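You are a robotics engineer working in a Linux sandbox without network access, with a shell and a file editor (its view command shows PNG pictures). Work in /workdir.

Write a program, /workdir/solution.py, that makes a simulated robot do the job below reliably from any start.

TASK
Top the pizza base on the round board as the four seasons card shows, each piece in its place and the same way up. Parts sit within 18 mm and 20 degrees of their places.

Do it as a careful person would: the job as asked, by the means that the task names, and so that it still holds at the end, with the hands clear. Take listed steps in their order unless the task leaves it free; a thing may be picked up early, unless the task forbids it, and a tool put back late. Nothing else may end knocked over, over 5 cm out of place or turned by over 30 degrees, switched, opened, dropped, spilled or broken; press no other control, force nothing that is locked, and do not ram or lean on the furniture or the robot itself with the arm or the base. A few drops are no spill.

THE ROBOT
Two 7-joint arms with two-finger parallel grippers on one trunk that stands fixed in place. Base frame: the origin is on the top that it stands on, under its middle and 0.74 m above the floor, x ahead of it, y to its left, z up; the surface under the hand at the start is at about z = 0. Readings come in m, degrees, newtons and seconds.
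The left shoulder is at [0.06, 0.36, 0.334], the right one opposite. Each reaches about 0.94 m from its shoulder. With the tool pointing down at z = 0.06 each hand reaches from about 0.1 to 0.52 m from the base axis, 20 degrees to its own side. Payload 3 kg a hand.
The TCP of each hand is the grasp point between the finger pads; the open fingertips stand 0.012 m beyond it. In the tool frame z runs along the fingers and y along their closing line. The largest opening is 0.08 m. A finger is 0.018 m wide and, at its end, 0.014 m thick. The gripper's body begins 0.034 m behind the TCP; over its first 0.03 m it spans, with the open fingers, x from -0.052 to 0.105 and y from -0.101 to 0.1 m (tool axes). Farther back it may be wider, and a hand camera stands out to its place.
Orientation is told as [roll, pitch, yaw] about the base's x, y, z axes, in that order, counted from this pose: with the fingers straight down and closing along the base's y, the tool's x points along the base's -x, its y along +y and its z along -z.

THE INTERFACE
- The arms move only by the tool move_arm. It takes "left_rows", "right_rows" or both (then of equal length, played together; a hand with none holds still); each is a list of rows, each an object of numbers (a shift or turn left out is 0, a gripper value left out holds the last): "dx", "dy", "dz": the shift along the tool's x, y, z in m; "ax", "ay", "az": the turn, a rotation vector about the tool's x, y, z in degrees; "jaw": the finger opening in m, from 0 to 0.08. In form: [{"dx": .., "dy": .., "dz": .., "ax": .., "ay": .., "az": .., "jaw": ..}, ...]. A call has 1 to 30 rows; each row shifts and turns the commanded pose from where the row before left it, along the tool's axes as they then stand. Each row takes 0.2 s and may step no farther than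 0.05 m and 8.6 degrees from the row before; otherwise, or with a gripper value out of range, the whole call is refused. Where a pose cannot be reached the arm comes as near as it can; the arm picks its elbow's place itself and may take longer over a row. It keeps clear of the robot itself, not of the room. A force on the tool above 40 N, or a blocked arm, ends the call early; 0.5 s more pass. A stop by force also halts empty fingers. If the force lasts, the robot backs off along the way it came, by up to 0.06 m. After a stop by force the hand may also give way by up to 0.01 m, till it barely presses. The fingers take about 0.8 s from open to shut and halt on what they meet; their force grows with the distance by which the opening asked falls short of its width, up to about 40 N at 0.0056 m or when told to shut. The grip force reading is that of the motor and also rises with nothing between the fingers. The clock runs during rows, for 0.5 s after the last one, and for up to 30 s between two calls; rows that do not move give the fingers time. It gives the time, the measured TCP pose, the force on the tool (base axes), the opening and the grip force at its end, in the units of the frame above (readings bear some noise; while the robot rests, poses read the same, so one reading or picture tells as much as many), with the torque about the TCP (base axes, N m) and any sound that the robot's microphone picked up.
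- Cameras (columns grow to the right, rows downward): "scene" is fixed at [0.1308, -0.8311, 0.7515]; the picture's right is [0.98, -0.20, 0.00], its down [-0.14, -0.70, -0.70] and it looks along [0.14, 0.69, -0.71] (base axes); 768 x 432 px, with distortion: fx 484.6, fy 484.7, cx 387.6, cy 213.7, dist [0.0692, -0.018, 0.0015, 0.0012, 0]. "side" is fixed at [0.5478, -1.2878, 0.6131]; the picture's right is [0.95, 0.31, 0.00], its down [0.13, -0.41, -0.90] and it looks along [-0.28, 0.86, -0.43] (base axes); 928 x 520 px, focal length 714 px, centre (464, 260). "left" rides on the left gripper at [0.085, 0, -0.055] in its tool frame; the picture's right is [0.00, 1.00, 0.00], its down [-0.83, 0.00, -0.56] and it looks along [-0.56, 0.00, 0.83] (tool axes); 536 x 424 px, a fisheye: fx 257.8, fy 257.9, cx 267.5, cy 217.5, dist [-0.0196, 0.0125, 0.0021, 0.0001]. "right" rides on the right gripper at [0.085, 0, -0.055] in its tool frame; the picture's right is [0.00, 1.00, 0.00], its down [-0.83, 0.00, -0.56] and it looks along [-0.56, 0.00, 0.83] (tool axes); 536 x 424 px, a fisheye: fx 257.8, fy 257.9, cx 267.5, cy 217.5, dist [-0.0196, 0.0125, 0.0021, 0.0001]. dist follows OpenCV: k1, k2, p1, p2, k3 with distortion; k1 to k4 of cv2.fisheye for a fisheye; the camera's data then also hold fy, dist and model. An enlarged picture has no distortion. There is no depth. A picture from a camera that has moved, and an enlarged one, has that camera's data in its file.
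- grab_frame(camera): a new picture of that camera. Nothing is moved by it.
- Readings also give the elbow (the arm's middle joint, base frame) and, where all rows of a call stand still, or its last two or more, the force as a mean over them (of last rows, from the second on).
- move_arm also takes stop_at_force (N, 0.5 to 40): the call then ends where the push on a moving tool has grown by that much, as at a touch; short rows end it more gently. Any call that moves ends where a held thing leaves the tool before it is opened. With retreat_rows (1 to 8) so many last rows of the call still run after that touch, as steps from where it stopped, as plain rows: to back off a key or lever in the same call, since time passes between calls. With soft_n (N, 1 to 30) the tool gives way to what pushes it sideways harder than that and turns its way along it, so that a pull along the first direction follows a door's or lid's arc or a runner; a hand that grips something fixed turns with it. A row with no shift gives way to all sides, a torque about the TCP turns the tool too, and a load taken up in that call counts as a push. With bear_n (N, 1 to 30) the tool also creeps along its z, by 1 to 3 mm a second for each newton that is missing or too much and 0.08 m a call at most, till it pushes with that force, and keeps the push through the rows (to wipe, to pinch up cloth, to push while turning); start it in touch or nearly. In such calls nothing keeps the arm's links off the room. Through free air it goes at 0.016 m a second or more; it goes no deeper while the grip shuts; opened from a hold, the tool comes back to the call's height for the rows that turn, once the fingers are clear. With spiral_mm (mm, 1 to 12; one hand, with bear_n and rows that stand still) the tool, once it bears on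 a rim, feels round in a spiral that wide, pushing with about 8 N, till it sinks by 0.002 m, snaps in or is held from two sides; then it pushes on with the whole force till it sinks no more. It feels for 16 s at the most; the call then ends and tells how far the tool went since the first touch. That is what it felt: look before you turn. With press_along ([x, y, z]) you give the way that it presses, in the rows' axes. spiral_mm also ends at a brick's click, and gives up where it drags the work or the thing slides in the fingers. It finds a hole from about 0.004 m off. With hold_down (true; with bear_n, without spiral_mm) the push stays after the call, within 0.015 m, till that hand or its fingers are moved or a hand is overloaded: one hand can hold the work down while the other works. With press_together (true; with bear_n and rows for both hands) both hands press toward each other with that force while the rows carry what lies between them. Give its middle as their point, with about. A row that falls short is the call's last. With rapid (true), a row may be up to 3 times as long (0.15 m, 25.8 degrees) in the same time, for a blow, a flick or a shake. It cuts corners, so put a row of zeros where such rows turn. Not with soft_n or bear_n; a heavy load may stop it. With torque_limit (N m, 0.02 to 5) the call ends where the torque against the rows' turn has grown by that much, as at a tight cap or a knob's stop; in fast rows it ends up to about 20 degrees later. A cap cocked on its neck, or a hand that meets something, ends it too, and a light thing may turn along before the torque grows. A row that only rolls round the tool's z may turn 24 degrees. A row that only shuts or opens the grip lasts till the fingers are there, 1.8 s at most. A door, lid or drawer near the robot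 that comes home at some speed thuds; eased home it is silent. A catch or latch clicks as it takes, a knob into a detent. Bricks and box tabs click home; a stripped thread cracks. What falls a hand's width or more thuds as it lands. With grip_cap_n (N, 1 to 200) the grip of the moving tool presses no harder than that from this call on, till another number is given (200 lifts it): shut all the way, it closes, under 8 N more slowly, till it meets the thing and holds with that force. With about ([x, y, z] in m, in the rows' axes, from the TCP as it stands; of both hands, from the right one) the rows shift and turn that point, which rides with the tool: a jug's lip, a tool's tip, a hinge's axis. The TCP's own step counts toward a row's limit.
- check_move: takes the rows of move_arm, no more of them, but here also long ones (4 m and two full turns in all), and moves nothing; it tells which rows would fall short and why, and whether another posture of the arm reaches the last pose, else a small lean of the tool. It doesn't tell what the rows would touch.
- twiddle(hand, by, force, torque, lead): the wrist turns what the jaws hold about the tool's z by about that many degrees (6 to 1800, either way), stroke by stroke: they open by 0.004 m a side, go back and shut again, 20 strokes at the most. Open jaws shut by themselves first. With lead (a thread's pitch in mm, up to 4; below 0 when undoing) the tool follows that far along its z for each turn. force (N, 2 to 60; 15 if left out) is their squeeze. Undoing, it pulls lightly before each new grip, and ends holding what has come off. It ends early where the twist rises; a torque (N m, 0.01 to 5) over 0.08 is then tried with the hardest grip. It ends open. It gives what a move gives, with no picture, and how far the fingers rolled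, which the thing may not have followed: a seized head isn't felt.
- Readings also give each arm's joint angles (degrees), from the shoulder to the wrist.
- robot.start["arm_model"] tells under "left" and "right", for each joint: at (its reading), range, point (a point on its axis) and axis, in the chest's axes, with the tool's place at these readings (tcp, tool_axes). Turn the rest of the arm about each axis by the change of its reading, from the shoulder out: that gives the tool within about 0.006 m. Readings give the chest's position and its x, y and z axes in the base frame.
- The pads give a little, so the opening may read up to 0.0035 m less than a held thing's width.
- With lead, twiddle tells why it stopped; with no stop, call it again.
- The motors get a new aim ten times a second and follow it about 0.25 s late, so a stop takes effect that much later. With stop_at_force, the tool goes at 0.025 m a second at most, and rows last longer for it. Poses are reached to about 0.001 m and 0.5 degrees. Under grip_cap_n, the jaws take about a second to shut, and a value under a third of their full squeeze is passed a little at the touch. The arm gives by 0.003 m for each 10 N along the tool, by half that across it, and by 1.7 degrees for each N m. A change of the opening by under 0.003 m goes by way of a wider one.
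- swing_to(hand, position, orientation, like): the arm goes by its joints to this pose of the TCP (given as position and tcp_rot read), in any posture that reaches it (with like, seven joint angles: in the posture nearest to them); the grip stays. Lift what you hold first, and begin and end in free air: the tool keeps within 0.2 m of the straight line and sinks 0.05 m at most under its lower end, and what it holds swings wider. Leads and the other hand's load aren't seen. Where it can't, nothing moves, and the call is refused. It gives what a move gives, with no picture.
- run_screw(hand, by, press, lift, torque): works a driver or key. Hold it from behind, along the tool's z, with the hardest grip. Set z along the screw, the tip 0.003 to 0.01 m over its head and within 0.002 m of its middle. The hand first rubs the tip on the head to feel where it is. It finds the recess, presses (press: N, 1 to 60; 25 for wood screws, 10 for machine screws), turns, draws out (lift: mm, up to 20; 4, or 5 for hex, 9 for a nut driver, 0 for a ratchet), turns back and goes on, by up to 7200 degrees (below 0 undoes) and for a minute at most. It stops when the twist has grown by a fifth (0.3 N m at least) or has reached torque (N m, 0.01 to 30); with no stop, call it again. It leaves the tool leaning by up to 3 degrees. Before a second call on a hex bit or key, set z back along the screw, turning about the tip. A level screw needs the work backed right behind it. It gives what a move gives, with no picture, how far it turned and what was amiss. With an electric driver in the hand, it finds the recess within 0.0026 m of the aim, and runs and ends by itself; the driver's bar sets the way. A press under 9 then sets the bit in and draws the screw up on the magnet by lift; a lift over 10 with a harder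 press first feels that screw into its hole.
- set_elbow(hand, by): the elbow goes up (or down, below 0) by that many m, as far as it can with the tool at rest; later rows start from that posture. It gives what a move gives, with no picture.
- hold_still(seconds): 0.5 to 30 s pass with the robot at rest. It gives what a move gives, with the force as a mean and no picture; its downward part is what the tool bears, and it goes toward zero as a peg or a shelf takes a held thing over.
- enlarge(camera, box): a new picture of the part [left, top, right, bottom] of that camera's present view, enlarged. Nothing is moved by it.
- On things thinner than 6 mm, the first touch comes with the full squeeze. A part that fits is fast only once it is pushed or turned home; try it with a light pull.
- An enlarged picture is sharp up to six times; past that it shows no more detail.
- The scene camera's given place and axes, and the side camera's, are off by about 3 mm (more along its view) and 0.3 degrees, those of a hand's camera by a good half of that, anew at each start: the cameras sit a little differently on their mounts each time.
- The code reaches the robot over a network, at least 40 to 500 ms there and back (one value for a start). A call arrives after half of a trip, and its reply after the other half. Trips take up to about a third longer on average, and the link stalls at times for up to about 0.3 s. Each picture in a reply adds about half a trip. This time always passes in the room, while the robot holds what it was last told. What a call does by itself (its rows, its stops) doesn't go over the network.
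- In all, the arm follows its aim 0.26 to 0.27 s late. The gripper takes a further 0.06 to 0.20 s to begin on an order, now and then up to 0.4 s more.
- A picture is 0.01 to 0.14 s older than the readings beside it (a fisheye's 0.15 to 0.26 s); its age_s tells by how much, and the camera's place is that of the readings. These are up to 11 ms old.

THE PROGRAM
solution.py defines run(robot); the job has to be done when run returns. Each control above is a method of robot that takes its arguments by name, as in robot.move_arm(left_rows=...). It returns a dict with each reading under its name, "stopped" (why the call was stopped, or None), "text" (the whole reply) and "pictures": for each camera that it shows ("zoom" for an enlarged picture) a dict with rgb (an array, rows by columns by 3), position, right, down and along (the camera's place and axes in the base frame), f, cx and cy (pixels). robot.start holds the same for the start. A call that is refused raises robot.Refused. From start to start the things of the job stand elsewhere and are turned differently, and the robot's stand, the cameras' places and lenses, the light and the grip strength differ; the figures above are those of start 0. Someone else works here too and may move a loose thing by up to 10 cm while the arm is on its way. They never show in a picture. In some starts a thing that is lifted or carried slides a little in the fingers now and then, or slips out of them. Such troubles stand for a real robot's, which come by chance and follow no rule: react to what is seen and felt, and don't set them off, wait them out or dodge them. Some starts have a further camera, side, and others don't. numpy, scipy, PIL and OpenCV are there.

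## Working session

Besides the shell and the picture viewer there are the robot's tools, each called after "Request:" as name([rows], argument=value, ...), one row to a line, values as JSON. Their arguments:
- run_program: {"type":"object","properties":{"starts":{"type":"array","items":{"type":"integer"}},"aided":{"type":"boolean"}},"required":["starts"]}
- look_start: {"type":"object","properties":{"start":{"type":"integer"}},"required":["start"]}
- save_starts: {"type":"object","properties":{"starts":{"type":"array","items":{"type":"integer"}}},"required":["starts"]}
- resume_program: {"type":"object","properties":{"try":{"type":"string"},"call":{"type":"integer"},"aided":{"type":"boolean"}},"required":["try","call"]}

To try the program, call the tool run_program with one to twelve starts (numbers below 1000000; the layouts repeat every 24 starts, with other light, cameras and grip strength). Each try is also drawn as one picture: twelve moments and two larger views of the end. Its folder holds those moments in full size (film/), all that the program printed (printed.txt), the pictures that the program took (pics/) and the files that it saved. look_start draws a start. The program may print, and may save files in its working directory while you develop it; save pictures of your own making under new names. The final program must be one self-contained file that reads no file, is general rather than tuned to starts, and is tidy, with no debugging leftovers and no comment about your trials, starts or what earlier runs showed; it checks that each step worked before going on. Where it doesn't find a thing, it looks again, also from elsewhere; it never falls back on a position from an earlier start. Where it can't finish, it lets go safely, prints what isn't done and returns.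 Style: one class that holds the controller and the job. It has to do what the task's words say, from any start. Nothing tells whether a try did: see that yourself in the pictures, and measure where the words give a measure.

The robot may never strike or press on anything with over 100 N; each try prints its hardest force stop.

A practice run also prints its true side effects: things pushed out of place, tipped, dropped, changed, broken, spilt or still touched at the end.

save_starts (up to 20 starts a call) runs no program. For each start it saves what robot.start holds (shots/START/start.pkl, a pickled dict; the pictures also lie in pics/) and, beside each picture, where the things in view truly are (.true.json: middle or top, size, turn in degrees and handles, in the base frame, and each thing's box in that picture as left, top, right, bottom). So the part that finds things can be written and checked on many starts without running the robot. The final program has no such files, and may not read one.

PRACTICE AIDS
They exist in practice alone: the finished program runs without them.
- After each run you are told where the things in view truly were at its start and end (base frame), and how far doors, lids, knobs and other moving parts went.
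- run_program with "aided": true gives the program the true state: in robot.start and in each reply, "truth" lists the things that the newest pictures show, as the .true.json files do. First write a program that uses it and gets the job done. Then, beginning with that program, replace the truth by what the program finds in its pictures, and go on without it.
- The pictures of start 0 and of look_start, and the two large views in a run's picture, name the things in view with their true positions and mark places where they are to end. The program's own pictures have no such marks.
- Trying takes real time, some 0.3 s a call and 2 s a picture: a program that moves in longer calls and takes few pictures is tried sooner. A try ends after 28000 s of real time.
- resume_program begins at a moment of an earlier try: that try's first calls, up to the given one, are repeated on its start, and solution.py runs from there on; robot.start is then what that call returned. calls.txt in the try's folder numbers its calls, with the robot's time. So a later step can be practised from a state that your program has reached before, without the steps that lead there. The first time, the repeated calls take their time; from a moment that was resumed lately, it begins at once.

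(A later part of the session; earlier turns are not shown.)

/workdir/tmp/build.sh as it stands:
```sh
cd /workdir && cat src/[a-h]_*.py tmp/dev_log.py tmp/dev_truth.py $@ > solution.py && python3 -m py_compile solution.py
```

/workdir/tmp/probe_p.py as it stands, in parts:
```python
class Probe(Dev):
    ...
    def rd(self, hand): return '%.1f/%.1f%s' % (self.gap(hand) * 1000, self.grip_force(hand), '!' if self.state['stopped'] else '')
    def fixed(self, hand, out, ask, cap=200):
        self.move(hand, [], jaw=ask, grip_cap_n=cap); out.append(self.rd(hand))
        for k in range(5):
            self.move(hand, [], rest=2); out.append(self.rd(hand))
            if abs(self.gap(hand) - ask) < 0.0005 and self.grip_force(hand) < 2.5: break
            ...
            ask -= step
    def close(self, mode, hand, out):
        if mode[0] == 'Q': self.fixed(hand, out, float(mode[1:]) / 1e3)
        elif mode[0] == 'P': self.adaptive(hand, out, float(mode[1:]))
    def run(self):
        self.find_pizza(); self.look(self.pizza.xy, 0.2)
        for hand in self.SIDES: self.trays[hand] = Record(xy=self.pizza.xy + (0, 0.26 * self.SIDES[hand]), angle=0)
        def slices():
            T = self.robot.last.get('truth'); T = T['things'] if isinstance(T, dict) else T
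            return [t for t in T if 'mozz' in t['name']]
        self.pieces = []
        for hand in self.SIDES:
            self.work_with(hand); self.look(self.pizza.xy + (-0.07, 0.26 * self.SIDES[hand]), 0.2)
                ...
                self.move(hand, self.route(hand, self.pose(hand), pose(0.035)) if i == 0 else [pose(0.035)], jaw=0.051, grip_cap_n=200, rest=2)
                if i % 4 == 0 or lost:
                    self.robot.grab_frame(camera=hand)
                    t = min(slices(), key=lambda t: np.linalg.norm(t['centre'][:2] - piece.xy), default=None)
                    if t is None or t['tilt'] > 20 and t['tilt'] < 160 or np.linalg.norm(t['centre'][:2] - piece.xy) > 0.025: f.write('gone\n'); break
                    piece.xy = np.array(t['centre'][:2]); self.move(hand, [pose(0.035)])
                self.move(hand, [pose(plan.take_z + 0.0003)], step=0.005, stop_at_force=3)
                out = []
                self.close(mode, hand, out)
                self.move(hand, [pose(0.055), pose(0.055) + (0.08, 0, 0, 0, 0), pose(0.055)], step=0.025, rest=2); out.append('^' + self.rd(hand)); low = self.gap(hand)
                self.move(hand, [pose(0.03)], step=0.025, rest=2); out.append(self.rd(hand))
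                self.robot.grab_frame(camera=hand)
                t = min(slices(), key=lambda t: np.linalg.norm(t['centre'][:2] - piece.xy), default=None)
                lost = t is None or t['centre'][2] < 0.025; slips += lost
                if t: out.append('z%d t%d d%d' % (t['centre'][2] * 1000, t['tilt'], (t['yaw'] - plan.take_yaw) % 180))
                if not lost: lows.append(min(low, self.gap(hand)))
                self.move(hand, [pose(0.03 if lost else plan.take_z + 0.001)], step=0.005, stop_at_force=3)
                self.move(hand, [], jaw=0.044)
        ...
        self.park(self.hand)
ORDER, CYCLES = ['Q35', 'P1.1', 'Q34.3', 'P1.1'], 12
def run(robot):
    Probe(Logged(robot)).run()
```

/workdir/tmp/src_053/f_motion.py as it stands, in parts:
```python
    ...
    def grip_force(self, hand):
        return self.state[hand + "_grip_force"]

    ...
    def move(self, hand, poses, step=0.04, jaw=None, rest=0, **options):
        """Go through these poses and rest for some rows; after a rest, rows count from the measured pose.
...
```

View /workdir/tmp/a.png

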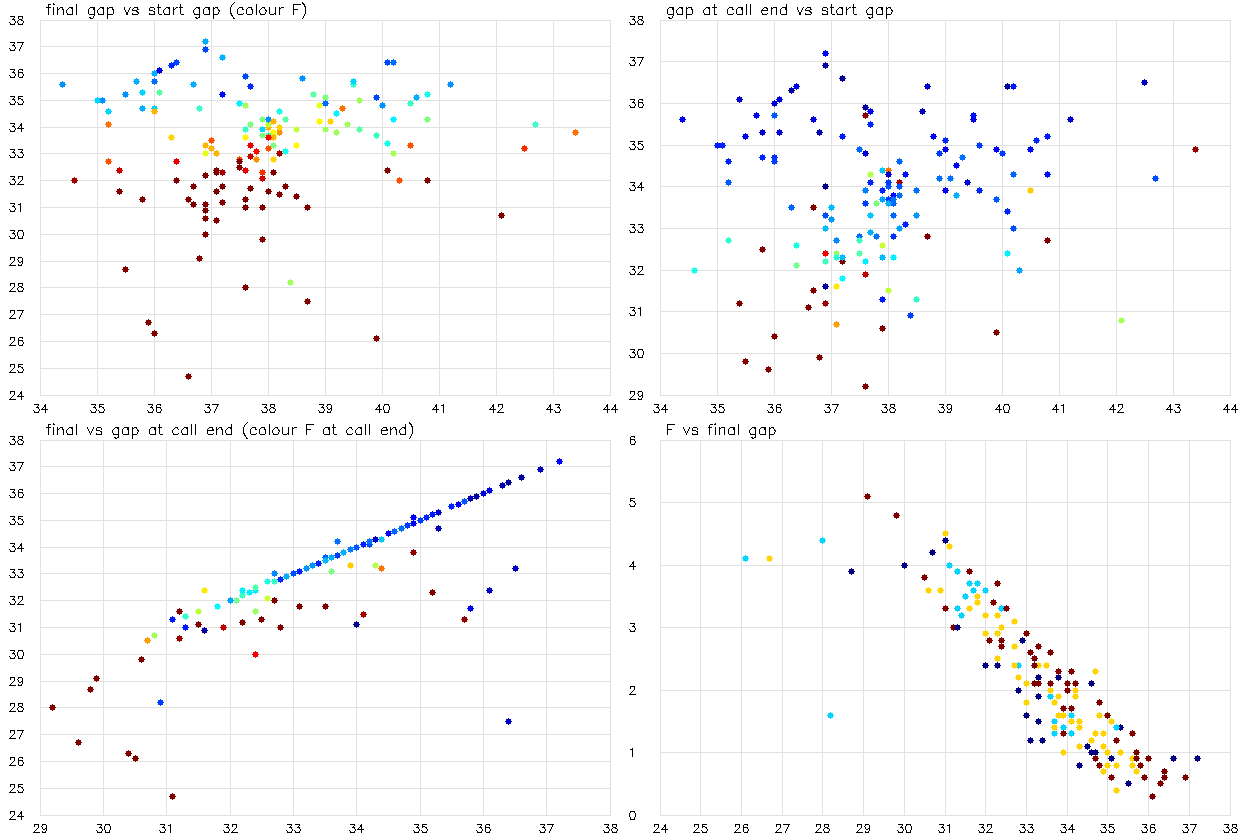

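```bash
cd /workdir && for s in 302 219 311; do echo $s; grep -E "^[02] Q" runs/058_start$s/closures.txt | cut -d' ' -f2,5- | cut -c1-130; done
```

```text
302
Q35 35.0/0.7 35.0/0.2 ^35.0/0.6 35.0/1.0 z33 t0 d144
Q35 35.4/0.8 35.4/0.4 ^35.3/0.1 35.3/0.1 z22 t34 d149 LOST
Q34.3 34.2/1.5! 34.2/1.2 ^34.2/1.5 34.2/1.3 z34 t1 d82
Q34.3 37.3/0.1! 36.9/0.1 34.6/1.4 ^34.5/1.2 34.5/1.4 z33 t0 d81
Q34.3 37.7/0.1! 33.7/5.8 34.5/1.8 ^34.5/1.5 34.5/1.6 z33 t0 d82
Q34.3 36.8/0.0! 33.2/1.7 34.6/1.8 ^34.6/1.5 34.6/1.1 z36 t0 d82
Q34.3 37.1/0.3! 34.5/1.5 ^34.5/1.1 34.5/1.5 z34 t0 d82
Q34.3 37.6/0.1! 33.4/1.9 34.2/1.4 ^34.2/1.7 34.2/1.5 z35 t0 d81
Q34.3 34.1/2.5! 34.3/1.4 ^34.6/1.3 34.6/1.4 z33 t0 d80
Q34.3 37.3/0.0! 34.6/3.1 34.3/1.0 ^34.3/1.2 34.3/1.3 z34 t0 d80
Q34.3 37.9/0.0! 34.9/2.8 34.5/0.8 ^34.5/1.0 34.5/1.1 z34 t0 d80
Q34.3 37.3/0.0! 34.6/0.6 ^34.6/0.8 34.6/1.2 z35 t0 d79
Q34.3 34.2/0.9! 34.0/1.7 ^34.0/2.1 34.0/1.2 z34 t0 d78
Q34.3 34.2/1.7! 34.2/1.3 ^34.2/1.1 34.2/1.4 z33 t0 d77
219
Q35 35.1/0.7 35.1/0.5 ^35.1/0.8 35.1/0.0 z34 t0 d145
Q35 35.3/0.7 35.3/1.1 ^35.3/0.3 35.3/0.9 z34 t0 d145
Q35 35.2/1.4 35.2/0.6 ^35.2/0.0 35.2/0.6 z34 t0 d145
Q35 37.4/0.1 35.6/0.6 35.6/1.0 35.2/0.8 ^35.2/0.4 35.6/0.7 z34 t0 d144
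Q35 35.1/0.4 35.1/0.6 ^35.1/0.1 35.1/0.7 z36 t0 d144
Q35 35.5/0.4 35.5/0.6 ^35.5/0.0 35.5/0.3 z36 t0 d144
Q35 35.2/0.0 35.2/0.2 ^35.2/0.1 35.2/0.4 z36 t0 d144
Q35 35.7/0.2 35.7/0.3 35.7/0.3 35.7/0.4 35.7/0.5 35.7/0.3 ^35.7/0.3 35.7/0.1 z34 t0 d144
Q35 35.2/0.0 35.2/0.0 ^35.2/0.0 35.2/0.0 z15 t0 d143 LOST
Q35 35.3/0.0 35.3/0.0 ^35.3/0.0 35.3/0.1 z15 t0 d144 LOST
Q35 35.2/0.1 35.2/0.0 ^35.2/0.0 35.2/0.0 z15 t0 d144 LOST
Q35 35.4/0.0 35.4/0.1 ^35.4/0.1 35.4/0.1 z15 t0 d144 LOST
Q34.3 34.2/1.8 34.2/1.9! ^34.2/1.3 34.2/1.8 z35 t0 d113
Q34.3 34.9/0.7 34.9/1.3 34.9/1.6 34.9/0.9 34.9/0.9 34.9/1.1 ^34.9/0.9 34.9/0.4 z34 t0 d113
Q34.3 33.7/0.1! 34.0/0.0 ^34.0/0.3 34.0/0.3 z33 t0 d112
Q34.3 34.1/0.1 34.1/0.0 ^34.1/0.2 34.1/0.1 z34 t0 d112
Q34.3 34.4/0.6 34.4/0.2 ^34.4/0.8 34.4/0.2 z35 t0 d111
Q34.3 34.2/0.2 34.3/0.6 ^34.2/0.1 34.2/0.0 z35 t0 d110
Q34.3 34.7/0.0 34.7/0.6 ^34.7/0.1 34.7/0.2 z34 t0 d110
Q34.3 34.6/0.6 34.6/0.3 ^34.6/0.4 34.6/0.2 z34 t1 d110
Q34.3 34.2/0.1 34.2/0.0 ^34.2/0.1 34.2/0.0 z15 t0 d108 LOST
Q34.3 34.4/0.1 34.4/0.0 ^34.4/0.1 34.4/0.1 z15 t0 d108 LOST
Q34.3 34.3/0.0 34.3/0.0 ^34.3/0.1 34.3/0.0 z15 t0 d108 LOST
Q34.3 34.4/0.0 34.4/0.1 ^34.4/0.0 34.4/0.1 z15 t0 d108 LOST
311
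Q35 34.9/0.1 35.1/0.5 ^35.1/0.7 35.1/0.1 z34 t0 d176
Q35 33.5/1.8 34.7/0.9 ^34.7/0.5 34.8/0.7 z37 t0 d176
Q35 35.0/1.2 35.0/0.8 ^35.0/0.9 35.0/0.7 z34 t0 d177
Q35 35.2/0.5 35.2/0.5 ^35.2/0.8 35.2/0.2 z35 t1 d177
Q35 33.4/1.3 35.4/0.3 ^35.4/0.5 35.4/0.8 z34 t1 d179
Q35 33.0/0.7 35.0/0.7 ^35.0/0.8 35.0/0.1 z34 t0 d0
Q35 34.7/0.1 34.7/0.1 ^34.7/0.1 34.7/0.1 z15 t0 d0 LOST
Q35 34.9/0.0 34.9/0.0 ^34.9/0.1 34.9/0.0 z15 t0 d0 LOST
Q35 34.8/0.0 34.8/0.0 ^34.8/0.0 34.8/0.1 z15 t0 d0 LOST
Q35 35.0/0.0 35.0/0.1 ^35.0/0.0 35.0/0.0 z15 t0 d0 LOST
Q35 35.2/0.0 35.2/0.1 ^35.2/0.0 35.2/0.1 z15 t0 d0 LOST
Q35 34.7/0.1 34.7/0.0 ^34.7/0.1 34.7/0.0 z15 t0 d0 LOST
Q34.3 34.1/1.7! 34.1/1.6 ^34.1/1.6 34.1/2.1 z35 t0 d93
Q34.3 37.1/0.1! 34.3/1.6 ^34.3/1.5 34.3/1.1 z34 t0 d94
Q34.3 36.9/0.2! 33.2/2.1 36.9/0.1 34.3/0.3 ^34.6/0.2 34.6/0.1 z34 t0 d94
Q34.3 34.5/0.1 34.6/0.2 ^34.6/0.7 34.6/0.3 z33 t0 d94
Q34.3 34.6/0.4 34.6/0.9 ^34.6/0.3 34.6/0.4 z33 t0 d95
Q34.3 34.7/0.3 34.7/0.5 ^34.7/0.2 34.7/0.6 z34 t0 d95
Q34.3 34.9/0.5 34.9/0.1 34.9/0.4 34.9/0.5 34.9/0.8 34.9/0.5 ^34.9/0.3 34.9/0.1 z35 t0 d95
Q34.3 34.6/0.1 34.6/0.2 ^34.6/0.3 34.6/0.6 z34 t1 d96
Q34.3 35.0/0.2 35.0/0.0 35.0/0.1 35.0/0.0 35.0/0.0 35.0/0.1 ^35.0/0.1 35.0/0.0 z15 t0 d96 LOST
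Q34.3 34.7/0.0 34.7/0.0 ^34.7/0.1 34.7/0.1 z15 t0 d96 LOST
Q34.3 34.6/0.2 34.6/0.0 ^34.6/0.1 34.6/0.0 z15 t0 d97 LOST
Q34.3 34.8/0.0 34.8/0.1 34.8/0.0 34.8/0.1 34.8/0.0 34.8/0.1 ^34.8/0.1 34.8/0.1 z15 t0 d97 LOST
```

```bash
cd /workdir && python3 - <<'EOF'
s=open('tmp/probe_p.py').read()
a=s.index("    def fixed("); b=s.index("    def run(self):")
s=s[:a]+'''    def close(self, mode, hand, out):
        want = float(mode[1:]); ask = 0.0368
        while ask > 0.032:
            self.move(hand, [], jaw=0.044)
            self.move(hand, [], jaw=ask); out.append('[%.1f] %s' % (ask * 1e3, self.rd(hand))); F = [self.grip_force(hand)]
            for k in range(3):
                self.move(hand, []); out.append(self.rd(hand)); F.append(self.grip_force(hand))
                if k == 0 and max(F) < 0.25: break
            if np.mean(F[1:]) >= want: break
            ask -= 0.0005
'''+s[b:]
s=s.replace("ORDER, CYCLES = ['Q35', 'P1.1', 'Q34.3', 'P1.1'], 12","ORDER, CYCLES = ['L0.35'], 10")
open('tmp/probe_l.py','w').write(s)
EOF
sh tmp/build.sh tmp/probe_l.py
```

```text
(no output)
```

Request:
run_program(starts=[301,307,308,311], aided=true)

```text
start 301: the program ran to its end; ended at 913 s after 763 calls; force stops 0; side effects: none; picture: runs/061_start301/film.png
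truly, at the start (base frame, m): mozzarella slice middle [0.268, -0.465, 0.015], turned -89.0 degrees; sausage slice middle [0.334, -0.464, 0.014], turned -52.0 degrees; sausage slice middle [0.4, -0.463, 0.014], turned -15.0 degrees; sausage slice middle [0.466, -0.463, 0.014], turned 22.0 degrees; mozzarella slice middle [0.279, 0.104, 0.015], turned -29.0 degrees; black olive middle [0.345, 0.105, 0.017], turned 8.0 degrees; black olive middle [0.411, 0.107, 0.017], turned 45.0 degrees; black olive middle [0.477, 0.109, 0.017], turned 82.0 degrees; mozzarella slice middle [0.278, 0.04, 0.015], turned 31.0 degrees; mushroom cap middle [0.344, 0.041, 0.016], turned 68.0 degrees; mushroom cap middle [0.41, 0.043, 0.016], turned 105.0 degrees; mushroom cap middle [0.476, 0.045, 0.016], turned 142.0 degrees; mozzarella slice middle [0.27, -0.401, 0.015], turned 91.0 degrees; tomato half middle [0.336, -0.4, 0.016], turned 128.0 degrees; tomato half middle [0.402, -0.399, 0.016], turned 165.0 degrees; tomato half middle [0.468, -0.399, 0.016], turned -158.0 degrees
truly, at the end (base frame, m): mozzarella slice middle [0.267, -0.466, 0.015], turned -88.0 degrees; sausage slice middle [0.334, -0.464, 0.014], turned -52.0 degrees; sausage slice middle [0.4, -0.463, 0.014], turned -15.0 degrees; sausage slice middle [0.466, -0.463, 0.014], turned 22.0 degrees; mozzarella slice middle [0.286, 0.103, 0.015], turned -36.0 degrees; black olive middle [0.345, 0.105, 0.017], turned 8.0 degrees; black olive middle [0.367, 0.071, 0.017], turned 43.0 degrees; black olive middle [0.477, 0.109, 0.017], turned 82.0 degrees; mozzarella slice middle [0.28, 0.039, 0.015], turned 36.0 degrees; mushroom cap middle [0.344, 0.041, 0.016], turned 68.0 degrees; mushroom cap middle [0.41,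 0.043, 0.016], turned 105.0 degrees; mushroom cap middle [0.476, 0.045, 0.016], turned 142.0 degrees; mozzarella slice middle [0.259, -0.398, 0.015], turned 100.0 degrees; tomato half middle [0.336, -0.4, 0.016], turned 128.0 degrees; tomato half middle [0.402, -0.399, 0.016], turned 165.0 degrees; tomato half middle [0.468, -0.399, 0.016], turned -158.0 degrees
0 L0.35 left [287. 104.] n 9 slips 1 lowest [34.9 35.3 35.5]
1 L0.35 left [281.  39.] n 10 slips 0 lowest [33.  33.9 33.9]
2 L0.35 right [ 262. -401.] n 10 slips 0 lowest [35.6 35.8 36. ]
3 L0.35 right [ 267. -465.] n 10 slips 0 lowest [35.4 35.6 35.8]

start 307: the program ran to its end; ended at 879 s after 641 calls; force stops 0; side effects: none; picture: runs/061_start307/film.png
truly, at the start (base frame, m): mozzarella slice middle [0.243, -0.456, 0.015], turned -94.0 degrees; sausage slice middle [0.309, -0.461, 0.014], turned -57.0 degrees; sausage slice middle [0.375, -0.465, 0.014], turned -20.0 degrees; sausage slice middle [0.441, -0.469, 0.014], turned 17.0 degrees; mozzarella slice middle [0.25, 0.12, 0.015], turned -31.0 degrees; black olive middle [0.316, 0.119, 0.017], turned 6.0 degrees; black olive middle [0.382, 0.117, 0.017], turned 43.0 degrees; black olive middle [0.448, 0.116, 0.017], turned 80.0 degrees; mozzarella slice middle [0.246, 0.056, 0.015], turned 29.0 degrees; mushroom cap middle [0.312, 0.055, 0.016], turned 66.0 degrees; mushroom cap middle [0.378, 0.054, 0.016], turned 103.0 degrees; mushroom cap middle [0.444, 0.052, 0.016], turned 140.0 degrees; mozzarella slice middle [0.25, -0.393, 0.015], turned 86.0 degrees; tomato half middle [0.316, -0.397, 0.016], turned 123.0 degrees; tomato half middle [0.382, -0.401, 0.016], turned 160.0 degrees; tomato half middle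 [0.448, -0.405, 0.016], turned -163.0 degrees
truly, at the end (base frame, m): mozzarella slice middle [0.242, -0.457, 0.015], turned -97.0 degrees; sausage slice middle [0.309, -0.461, 0.014], turned -57.0 degrees; sausage slice middle [0.375, -0.465, 0.014], turned -20.0 degrees; sausage slice middle [0.441, -0.469, 0.014], turned 17.0 degrees; mozzarella slice middle [0.256, 0.12, 0.015], turned -35.0 degrees; black olive middle [0.316, 0.119, 0.017], turned 6.0 degrees; black olive middle [0.382, 0.117, 0.017], turned 43.0 degrees; black olive middle [0.448, 0.116, 0.017], turned 80.0 degrees; mozzarella slice middle [0.247, 0.055, 0.015], turned 36.0 degrees; mushroom cap middle [0.312, 0.055, 0.016], turned 66.0 degrees; mushroom cap middle [0.378, 0.054, 0.016], turned 103.0 degrees; mushroom cap middle [0.444, 0.052, 0.016], turned 140.0 degrees; mozzarella slice middle [0.251, -0.389, 0.015], turned 88.0 degrees; tomato half middle [0.316, -0.397, 0.016], turned 123.0 degrees; tomato half middle [0.382, -0.401, 0.016], turned 160.0 degrees; tomato half middle [0.448, -0.405, 0.016], turned -163.0 degrees
0 L0.35 left [256. 120.] n 10 slips 0 lowest [35.5 36.4 36.5]
1 L0.35 left [247.  54.] n 10 slips 0 lowest [34.9 35.1 35.2]
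2 L0.35 right [ 251. -392.] n 10 slips 0 lowest [35.9 35.9 36. ]
3 L0.35 right [ 242. -456.] n 10 slips 0 lowest [36.  36.3 36.4]

start 308: the program ran to its end; ended at 799 s after 616 calls; force stops 0; side effects: none; picture: runs/061_start308/film.png
truly, at the start (base frame, m): mozzarella slice middle [0.247, -0.476, 0.015], turned -86.0 degrees; sausage slice middle [0.313, -0.471, 0.014], turned -49.0 degrees; sausage slice middle [0.379, -0.467, 0.014], turned -12.0 degrees; sausage slice middle [0.445, -0.463, 0.014], turned 25.0 degrees; mozzarella slice middle [0.235, 0.09, 0.015], turned -29.0 degrees; black olive middle [0.301, 0.092, 0.017], turned 8.0 degrees; black olive middle [0.367, 0.093, 0.017], turned 45.0 degrees; black olive middle [0.433, 0.094, 0.017], turned 82.0 degrees; mozzarella slice middle [0.233, 0.026, 0.015], turned 31.0 degrees; mushroom cap middle [0.299, 0.028, 0.016], turned 68.0 degrees; mushroom cap middle [0.365, 0.029, 0.016], turned 105.0 degrees; mushroom cap middle [0.431, 0.03, 0.016], turned 142.0 degrees; mozzarella slice middle [0.246, -0.412, 0.015], turned 94.0 degrees; tomato half middle [0.312, -0.407, 0.016], turned 131.0 degrees; tomato half middle [0.377, -0.403, 0.016], turned 168.0 degrees; tomato half middle [0.443, -0.399, 0.016], turned -155.0 degrees
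truly, at the end (base frame, m): mozzarella slice middle [0.251, -0.477, 0.015], turned -80.0 degrees; sausage slice middle [0.313, -0.471, 0.014], turned -49.0 degrees; sausage slice middle [0.379, -0.467, 0.014], turned -12.0 degrees; sausage slice middle [0.444, -0.463, 0.014], turned 25.0 degrees; mozzarella slice middle [0.236, 0.091, 0.015], turned -37.0 degrees; black olive middle [0.301, 0.092, 0.017], turned 8.0 degrees; black olive middle [0.367, 0.093, 0.017], turned 45.0 degrees; black olive middle [0.433, 0.094, 0.017], turned 82.0 degrees; mozzarella slice middle [0.233, 0.028, 0.015], turned 36.0 degrees; mushroom cap middle [0.299, 0.028, 0.016], turned 68.0 degrees; mushroom cap middle [0.365, 0.029, 0.016], turned 105.0 degrees; mushroom cap middle [0.431, 0.03, 0.016], turned 142.0 degrees; mozzarella slice middle [0.271, -0.412, 0.015], turned 100.0 degrees; tomato half middle [0.312, -0.407, 0.016], turned 131.0 degrees; tomato half middle [0.377, -0.403, 0.016], turned 168.0 degrees; tomato half middle [0.443, -0.399, 0.016], turned -155.0 degrees
0 L0.35 left [236.  91.] n 10 slips 0 lowest [35.8 36.  36. ]
1 L0.35 left [234.  27.] n 9 slips 1 lowest [34.7 34.8 35.1]
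2 L0.35 right [ 246. -412.] n 0 slips 1 lowest []
3 L0.35 right [ 253. -477.] n 10 slips 0 lowest [34.8 34.8 34.8]

start 311: the program ran to its end; ended at 1316 s after 1092 calls; force stops 0; side effects: seasons mozzarella3 broken; picture: runs/061_start311/film.png
truly, at the start (base frame, m): mozzarella slice middle [0.262, -0.47, 0.015], turned -87.0 degrees; sausage slice middle [0.328, -0.467, 0.014], turned -50.0 degrees; sausage slice middle [0.394, -0.463, 0.014], turned -13.0 degrees; sausage slice middle [0.46, -0.46, 0.014], turned 24.0 degrees; mozzarella slice middle [0.192, 0.087, 0.015], turned -24.0 degrees; black olive middle [0.258, 0.094, 0.017], turned 13.0 degrees; black olive middle [0.324, 0.101, 0.017], turned 50.0 degrees; black olive middle [0.389, 0.107, 0.017], turned 87.0 degrees; mozzarella slice middle [0.196, 0.023, 0.015], turned 36.0 degrees; mushroom cap middle [0.262, 0.03, 0.016], turned 73.0 degrees; mushroom cap middle [0.327, 0.037, 0.016], turned 110.0 degrees; mushroom cap middle [0.393, 0.043, 0.016], turned 147.0 degrees; mozzarella slice middle [0.262, -0.406, 0.015], turned 93.0 degrees; tomato half middle [0.328, -0.403, 0.016], turned 130.0 degrees; tomato half middle [0.393, -0.399, 0.016], turned 167.0 degrees; tomato half middle [0.459, -0.396, 0.016], turned -156.0 degrees
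truly, at the end (base frame, m): mozzarella slice middle [0.261, -0.469, 0.015], turned -81.0 degrees; sausage slice middle [0.328, -0.467, 0.014], turned -50.0 degrees; sausage slice middle [0.394, -0.463, 0.014], turned -13.0 degrees; sausage slice middle [0.46, -0.46, 0.014], turned 24.0 degrees; mozzarella slice middle [0.195, 0.085, 0.015], turned -20.0 degrees; black olive middle [0.258, 0.094, 0.017], turned 13.0 degrees; black olive middle [0.324, 0.101, 0.017], turned 50.0 degrees; black olive middle [0.389, 0.107, 0.017], turned 87.0 degrees; mozzarella slice middle [0.196, 0.024, 0.015], turned 40.0 degrees; mushroom cap middle [0.262, 0.03, 0.016], turned 73.0 degrees; mushroom cap middle [0.327, 0.037, 0.016], turned 110.0 degrees; mushroom cap middle [0.393, 0.043, 0.016], turned 147.0 degrees; mozzarella slice middle [0.257, -0.406, 0.015], turned 98.0 degrees; tomato half middle [0.328, -0.403, 0.016], turned 130.0 degrees; tomato half middle [0.393, -0.399, 0.016], turned 167.0 degrees; tomato half middle [0.459, -0.396, 0.016], turned -156.0 degrees
0 L0.35 left [194.  86.] n 10 slips 0 lowest [33.  33.2 33.5]
1 L0.35 left [196.  24.] n 10 slips 0 lowest [32.9 33.5 34.1]
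2 L0.35 right [ 257. -406.] n 10 slips 0 lowest [32.8 33.6 33.7]
3 L0.35 right [ 263. -469.] n 10 slips 0 lowest [34.7 35.  35.3]
```

```bash
cd /workdir && cat > tmp/ls.py <<'EOF'
import glob,re,sys
for f in sorted(glob.glob('runs/'+sys.argv[1]+'_*/closures.txt')):
    print(f[5:-13]); last=None; line=''
    for l in open(f):
        p=l.split()
        if p[0]=='gone': line+=' gone'; continue
        if p[0]!=last:
            if line: print(line)
            line=p[0]+':'; last=p[0]
        tail=l[l.rindex('['):]; ask=tail[1:5]
        pre=re.findall(r'(\d+\.\d)/(\d+\.\d)(!?)',tail.split('^')[0]); post=re.findall(r'(\d+\.\d)/(\d+\.\d)(!?)',tail.split('^')[1])
        hunt=max(float(x[0]) for x in pre+post)-min(float(x[0]) for x in pre+post)>0.6
        line+=' %s>%s/%.1f%s%s%s'%(ask,pre[-1][0],sum(float(x[1]) for x in pre[1:]+post)/len(pre[1:]+post),'H'*hunt,'!'*any(x[2] for x in pre+post),' LOST'*('LOST' in l))
    print(line)
EOF
python3 tmp/ls.py 061
```

```text
061_start301
0: 36.8>37.3/0.4 36.8>37.4/0.6 35.3>35.5/0.6! 36.3>36.8/0.5 35.8>35.8/0.5 35.3>34.9/0.7 36.3>36.1/0.8 35.8>36.1/0.3 LOST 35.3>35.3/0.9 35.8>35.5/0.8
1: 36.8>36.6/0.4 35.8>35.6/0.6 35.3>34.9/0.5 35.8>35.5/0.5 34.8>34.8/0.3 34.3>33.9/0.6 33.8>33.9/0.5 34.3>34.3/0.8 33.3>33.0/0.4 34.8>34.3/0.6
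2: 36.8>37.0/0.4 36.3>36.2/0.6 36.8>36.4/0.3H 36.8>36.8/0.6 36.8>36.9/0.4 36.3>35.8/0.4 36.3>36.1/0.4 36.3>36.0/0.5 36.3>36.4/0.4 35.8>35.6/0.5
3: 36.8>36.8/0.5 36.3>36.5/0.7 36.8>37.0/0.6 36.8>36.9/0.3 36.3>36.2/0.6 35.8>35.8/0.7 36.8>36.4/0.4 35.8>35.4/0.7 35.8>35.6/1.0! 36.8>36.7/0.4
061_start307
0: 35.8>35.5/0.9! 36.8>36.4/0.5 36.8>36.7/0.6 36.8>36.8/0.5 36.8>37.1/0.5 36.8>36.9/0.4 36.3>36.5/0.6 36.8>36.6/0.4 36.8>36.8/0.9 36.8>37.0/0.4
1: 36.8>37.5/0.4 36.3>36.3/0.6 35.8>35.6/0.6 35.3>35.9/0.5 35.8>35.5/0.5 35.3>35.2/0.7 35.3>35.4/0.7 35.8>35.5/0.5 34.8>35.0/0.8 35.3>34.9/0.6
2: 36.8>36.5/0.7H 36.8>37.0/0.7 36.3>35.9/0.7 36.3>36.0/0.9! 36.8>36.5/0.6H 36.3>35.9/0.7 36.8>36.9/0.3 36.8>36.8/0.6 36.3>36.3/0.8 36.8>36.8/0.6
3: 36.8>37.0/0.3 36.3>36.3/0.5 36.8>36.4/0.5 36.8>36.7/0.5 36.8>36.6/0.6 36.3>36.0/0.6 36.8>36.7/0.5 36.8>37.1/0.5 36.8>37.0/0.3 36.8>36.7/0.4
061_start308
0: 36.8>36.6/0.7 36.3>36.8/0.6 36.3>36.6/0.4H 36.3>36.5/0.5 36.8>36.3/0.5 36.3>36.4/0.6 36.8>36.4/0.6 35.8>36.0/0.4 35.8>35.8/0.6 36.3>36.0/0.7
1: 35.8>35.6/0.6 35.8>35.7/0.8 36.3>36.0/0.4 34.8>34.7/0.6H 35.8>35.8/0.4 35.8>36.2/0.5 36.3>36.1/0.3 LOST 35.3>35.1/0.4 34.8>35.1/0.6H 35.3>34.8/0.5
2: 36.8>37.1/0.3 LOST gone
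3: 36.8>37.1/0.3 36.3>36.3/0.4 35.3>35.1/0.5! 36.3>36.4/0.5 35.8>35.6/0.4 35.3>35.7/0.5 34.8>34.9/0.7 35.3>35.1/0.5 35.3>34.8/0.4 34.8>34.8/0.9
061_start311
0: 33.8>34.0/0.4 33.8>34.2/1.0 33.3>33.5/1.3 33.8>33.5/0.9 33.8>33.7/0.9 33.8>33.8/0.7 34.3>34.2/0.4 33.3>33.4/0.6 33.3>33.2/1.2 33.8>33.7/0.9
1: 35.3>34.9/0.7 33.3>32.9/0.9H 34.3>34.2/0.4 34.3>34.4/0.9 34.8>34.2/0.6 34.8>34.8/0.6 34.8>34.6/0.5 33.8>33.5/0.7 34.3>34.1/0.5 34.3>34.1/0.6
2: 36.3>35.8/0.8 36.8>37.0/0.5 35.3>34.9/0.4 33.8>33.7/0.4 33.8>33.6/0.5 33.8>33.8/0.4 32.8>32.8/0.8! 33.8>33.9/0.3 33.8>33.7/0.4 34.3>34.2/0.7
3: 36.3>36.2/0.5 35.8>35.3/0.6 36.8>36.6/0.5 35.8>35.7/0.5 35.3>35.0/0.8 35.3>34.7/0.8 35.8>35.9/0.3 36.3>36.1/0.5 36.3>36.3/0.4 35.8>36.0/0.6
```

```bash
cd /workdir && (grep "^0 " runs/061_start311/closures.txt | head -2; grep "^1 " runs/061_start311/closures.txt | head -2; grep "^2 " runs/061_start311/closures.txt | head -8;  grep "^1 " runs/061_start301/closures.txt | head -6) | cut -d' ' -f5- | cut -c1-420; grep "close<run" runs/061_start311/log.txt | head -24 | sed -E 's/ left rows.* gap=/ gap=/; s/ q=.*//; s/move_arm move<close<run<run//' | tr '\n' ';'
```

```text
[36.8] 37.2/0.1 37.2/0.1 [36.3] 36.2/0.5 36.2/0.0 36.2/0.4 36.2/0.1 [35.8] 35.7/0.2 35.7/0.0 [35.3] 35.8/0.1 35.8/0.0 [34.8] 34.8/0.0 34.8/0.2 [34.3] 34.8/0.1 34.8/0.1 [33.8] 34.0/0.2 33.9/0.7 34.0/0.1 34.0/0.4 ^34.0/0.2 34.0/0.5 z34 t0 d0
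[36.8] 36.6/0.1 36.6/0.2 [36.3] 36.9/0.2 36.9/0.1 [35.8] 35.9/0.1 35.9/0.0 [35.3] 35.7/0.1 35.7/0.1 [34.8] 34.6/0.1 34.6/0.1 [34.3] 34.8/0.0 34.8/0.0 [33.8] 34.2/0.8 34.2/0.8 34.2/0.6 34.2/1.2 ^34.2/1.3 34.2/1.3 z34 t1 d0
[36.8] 36.8/0.1 36.8/0.0 [36.3] 36.9/0.1 36.9/0.1 [35.8] 35.9/0.3 35.9/0.2 35.9/0.1 35.9/0.2 [35.3] 34.9/0.8 34.9/0.6 34.9/0.4 34.9/0.6 ^34.9/0.8 34.9/1.1 z35 t0 d71
[36.8] 37.1/0.1 37.1/0.0 [36.3] 36.0/0.1 36.0/0.4 36.0/0.0 36.0/0.3 [35.8] 36.2/0.2 36.2/0.1 [35.3] 35.1/0.1 35.1/0.1 [34.8] 35.2/0.2 35.2/0.1 [34.3] 34.3/0.8 34.3/0.2 34.3/0.2 34.3/0.3 [33.8] 33.3/1.1 33.3/0.5 33.3/0.1 33.3/0.3 [33.3] 36.0/0.1 32.9/0.8 32.9/0.7 32.9/0.8 ^32.9/0.9 32.9/1.2 z35 t0 d71
[36.8] 36.9/0.7 36.7/0.1 36.7/0.7 36.7/0.1 [36.3] 35.8/0.3 35.8/0.9 35.8/0.9 35.8/0.9 ^35.8/0.4 35.8/0.7 z33 t0 d93
[36.8] 37.0/0.3 37.0/0.7 37.0/0.4 37.0/0.4 ^37.0/0.5 37.0/0.3 z35 t0 d93
[36.8] 37.2/0.1 37.2/0.1 [36.3] 36.1/0.2 36.1/0.1 [35.8] 35.8/0.1 35.8/0.0 [35.3] 34.9/0.7 34.9/0.9 34.9/0.7 34.9/0.2 ^34.9/0.1 34.9/0.1 z33 t0 d94
[36.8] 36.8/0.0 36.8/0.0 [36.3] 35.9/0.0 35.9/0.1 [35.8] 35.8/0.1 35.8/0.0 [35.3] 35.2/0.4 35.2/0.1 35.2/0.3 35.2/0.2 [34.8] 35.6/0.0 35.6/0.0 [34.3] 34.2/0.1 34.2/0.3 34.2/0.1 34.2/0.2 [33.8] 33.7/0.1 33.7/0.5 33.7/1.0 33.7/0.1 ^33.7/0.3 33.7/0.1 z33 t0 d95
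[36.8] 36.5/0.0 36.5/0.1 [36.3] 36.7/0.0 36.7/0.1 [35.8] 35.3/0.0 35.3/0.2 [35.3] 35.5/0.1 35.5/0.1 [34.8] 34.5/0.4 34.5/0.3 34.5/0.0 34.5/0.4 [34.3] 34.6/0.2 34.6/0.1 [33.8] 33.6/0.3 33.6/0.7 33.6/0.3 33.6/0.3 ^33.6/0.3 33.6/0.8 z33 t0 d95
[36.8] 36.6/0.0 36.6/0.0 [36.3] 36.6/0.0 36.6/0.1 [35.8] 35.6/0.0 35.6/0.0 [35.3] 35.3/0.0 35.3/0.0 [34.8] 34.4/0.0 34.4/0.0 [34.3] 34.5/0.0 34.5/0.2 [33.8] 33.8/0.5 33.8/1.0 33.8/0.2 33.8/0.3 ^33.8/0.2 33.8/0.2 z37 t0 d96
[36.8] 36.6/0.0 36.6/0.0 [36.3] 36.7/0.0 36.7/0.1 [35.8] 35.6/0.0 35.6/0.1 [35.3] 35.5/0.1 35.5/0.0 [34.8] 34.6/0.1 34.6/0.1 [34.3] 34.8/0.1 34.8/0.0 [33.8] 33.8/0.3 33.9/0.1 33.9/0.6 33.9/0.0 [33.3] 33.6/0.6 33.6/0.2 33.6/0.2 33.6/0.5 [32.8] 32.8/1.0! 32.9/1.0 32.9/0.5 32.8/0.8 ^32.8/1.5 32.8/0.1 z34 t0 d96
[36.8] 36.7/0.1 36.7/0.0 [36.3] 36.9/0.1 36.9/0.1 [35.8] 35.6/0.0 35.6/0.1 [35.3] 35.6/0.0 35.6/0.0 [34.8] 34.8/0.0 34.8/0.0 [34.3] 34.8/0.1 34.8/0.0 [33.8] 33.9/0.7 33.9/0.5 33.9/0.3 33.9/0.5 ^33.9/0.0 33.9/0.2 z33 t0 d97
[36.8] 36.6/0.3 36.6/0.4 36.6/0.6 36.6/0.5 ^36.6/0.5 36.6/0.1 z33 t0 d32
[36.8] 36.4/0.1 36.4/0.6 36.4/0.4 36.4/0.0 [36.3] 36.6/0.0 36.6/0.1 [35.8] 35.6/0.7 35.6/0.4 35.6/0.4 35.6/0.8 ^35.6/0.6 35.6/1.0 z35 t0 d33
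[36.8] 37.2/0.0 37.2/0.0 [36.3] 37.0/0.0 37.0/0.0 [35.8] 36.0/0.4 36.0/0.5 36.0/0.4 36.0/0.1 [35.3] 34.9/0.4 34.9/0.8 34.9/0.0 34.9/0.8 ^34.9/0.1 34.9/0.7 z34 t0 d34
[36.8] 36.9/0.1 36.9/0.1 [36.3] 36.4/0.1 36.4/0.3 36.4/0.2 36.4/0.5 [35.8] 35.5/0.0 35.5/0.6 35.5/0.6 35.5/0.2 ^35.5/0.6 35.5/0.5 z37 t0 d35
[36.8] 36.8/0.1 36.8/0.2 [36.3] 36.4/0.1 36.4/0.0 [35.8] 35.6/0.1 35.6/0.2 [35.3] 35.8/0.0 35.8/0.0 [34.8] 34.8/0.8 34.8/0.4 34.8/0.4 34.8/0.3 ^34.8/0.1 34.8/0.2 z36 t0 d35
[36.8] 36.8/0.1 36.8/0.0 [36.3] 37.1/0.1 37.1/0.0 [35.8] 35.6/0.0 35.6/0.1 [35.3] 34.8/0.4 34.8/0.1 34.8/0.1 34.8/0.7 [34.8] 35.1/0.0 35.1/0.0 [34.3] 33.9/0.7 33.9/0.6 33.9/0.4 33.9/0.6 ^33.9/0.7 33.9/0.5 z35 t0 d36
16 move_arm move<move<close<run t=22.7 gap=0.0439 g=0.1;17 move_arm move<move<close<run t=23.8 gap=0.0372 g=0.1;18 move_arm move<move<close<run t=24.8 gap=0.0372 g=0.1;19 move_arm move<move<close<run t=25.9 gap=0.0441 g=0.0;20 move_arm move<move<close<run t=27.0 gap=0.0362 g=0.5;21 move_arm move<move<close<run t=27.9 gap=0.0362 g=0.0;22 move_arm move<move<close<run t=28.9 gap=0.0362 g=0.4;23 move_arm move<move<close<run t=29.9 gap=0.0362 g=0.1;24 move_arm move<move<close<run t=31.1 gap=0.0442 g=0.0;25 move_arm move<move<close<run t=32.8 gap=0.0357 g=0.2;26 move_arm move<move<close<run t=33.7 gap=0.0357 g=0.0;27 move_arm move<move<close<run t=34.9 gap=0.0438 g=0.0;28 move_arm move<move<close<run t=36.0 gap=0.0358 g=0.1;29 move_arm move<move<close<run t=37.0 gap=0.0358 g=0.0;30 move_arm move<move<close<run t=38.1 gap=0.0434 g=0.2;31 move_arm move<move<close<run t=39.3 gap=0.0348 g=0.0;32 move_arm move<move<close<run t=40.2 gap=0.0348 g=0.2;33 move_arm move<move<close<run t=41.3 gap=0.0437 g=0.0;34 move_arm move<move<close<run t=43.2 gap=0.0348 g=0.1;35 move_arm move<move<close<run t=44.1 gap=0.0348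 g=0.1;36 move_arm move<move<close<run t=45.3 gap=0.0437 g=0.1;37 move_arm move<move<close<run t=46.4 gap=0.0340 g=0.2;38 move_arm move<move<close<run t=47.3 gap=0.0339 g=0.7;39 move_arm move<move<close<run t=48.2 gap=0.0340 g=0.1;
```

```bash
cd /workdir && python3 - <<'EOF'
s=open('tmp/probe_p.py').read()
a=s.index("    def fixed("); b=s.index("    def run(self):")
s=s[:a]+'''    def close(self, mode, hand, out):
        want = float(mode[1:])
        for ask in (0.0358, 0.0352, 0.0346):
            self.move(hand, [], jaw=0.044); t = self.state['t']
            self.move(hand, [], jaw=ask); out.append('[%.1f] (%.1f) %s' % (ask * 1e3, self.state['t'] - t, self.rd(hand))); F = [self.grip_force(hand)]
            for k in range(5):
                self.move(hand, []); out.append(self.rd(hand)); F.append(self.grip_force(hand))
            if np.mean(F[2:]) >= want: return True
        return np.mean(F[2:]) >= 0.25
'''+s[b:]
s=s.replace("                self.close(mode, hand, out)\n","                if not self.close(mode, hand, out):\n                    self.move(hand, [], jaw=0.044); f.write('%d %s %s %d %s ^0.0/0.0 NONE\\n' % (n, mode, hand, plan.lean, ' '.join(out))); break\n")
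s=s.replace("ORDER, CYCLES = ['Q35', 'P1.1', 'Q34.3', 'P1.1'], 12","ORDER, CYCLES = ['M0.45'], 7")
open('tmp/probe_m.py','w').write(s)
EOF
sh tmp/build.sh tmp/probe_m.py; sed -i "s/' LOST'\*('LOST' in l))/' LOST'*('LOST' in l)+' NONE'*('NONE' in l))/" tmp/ls.py
```

```text
(no output)
```

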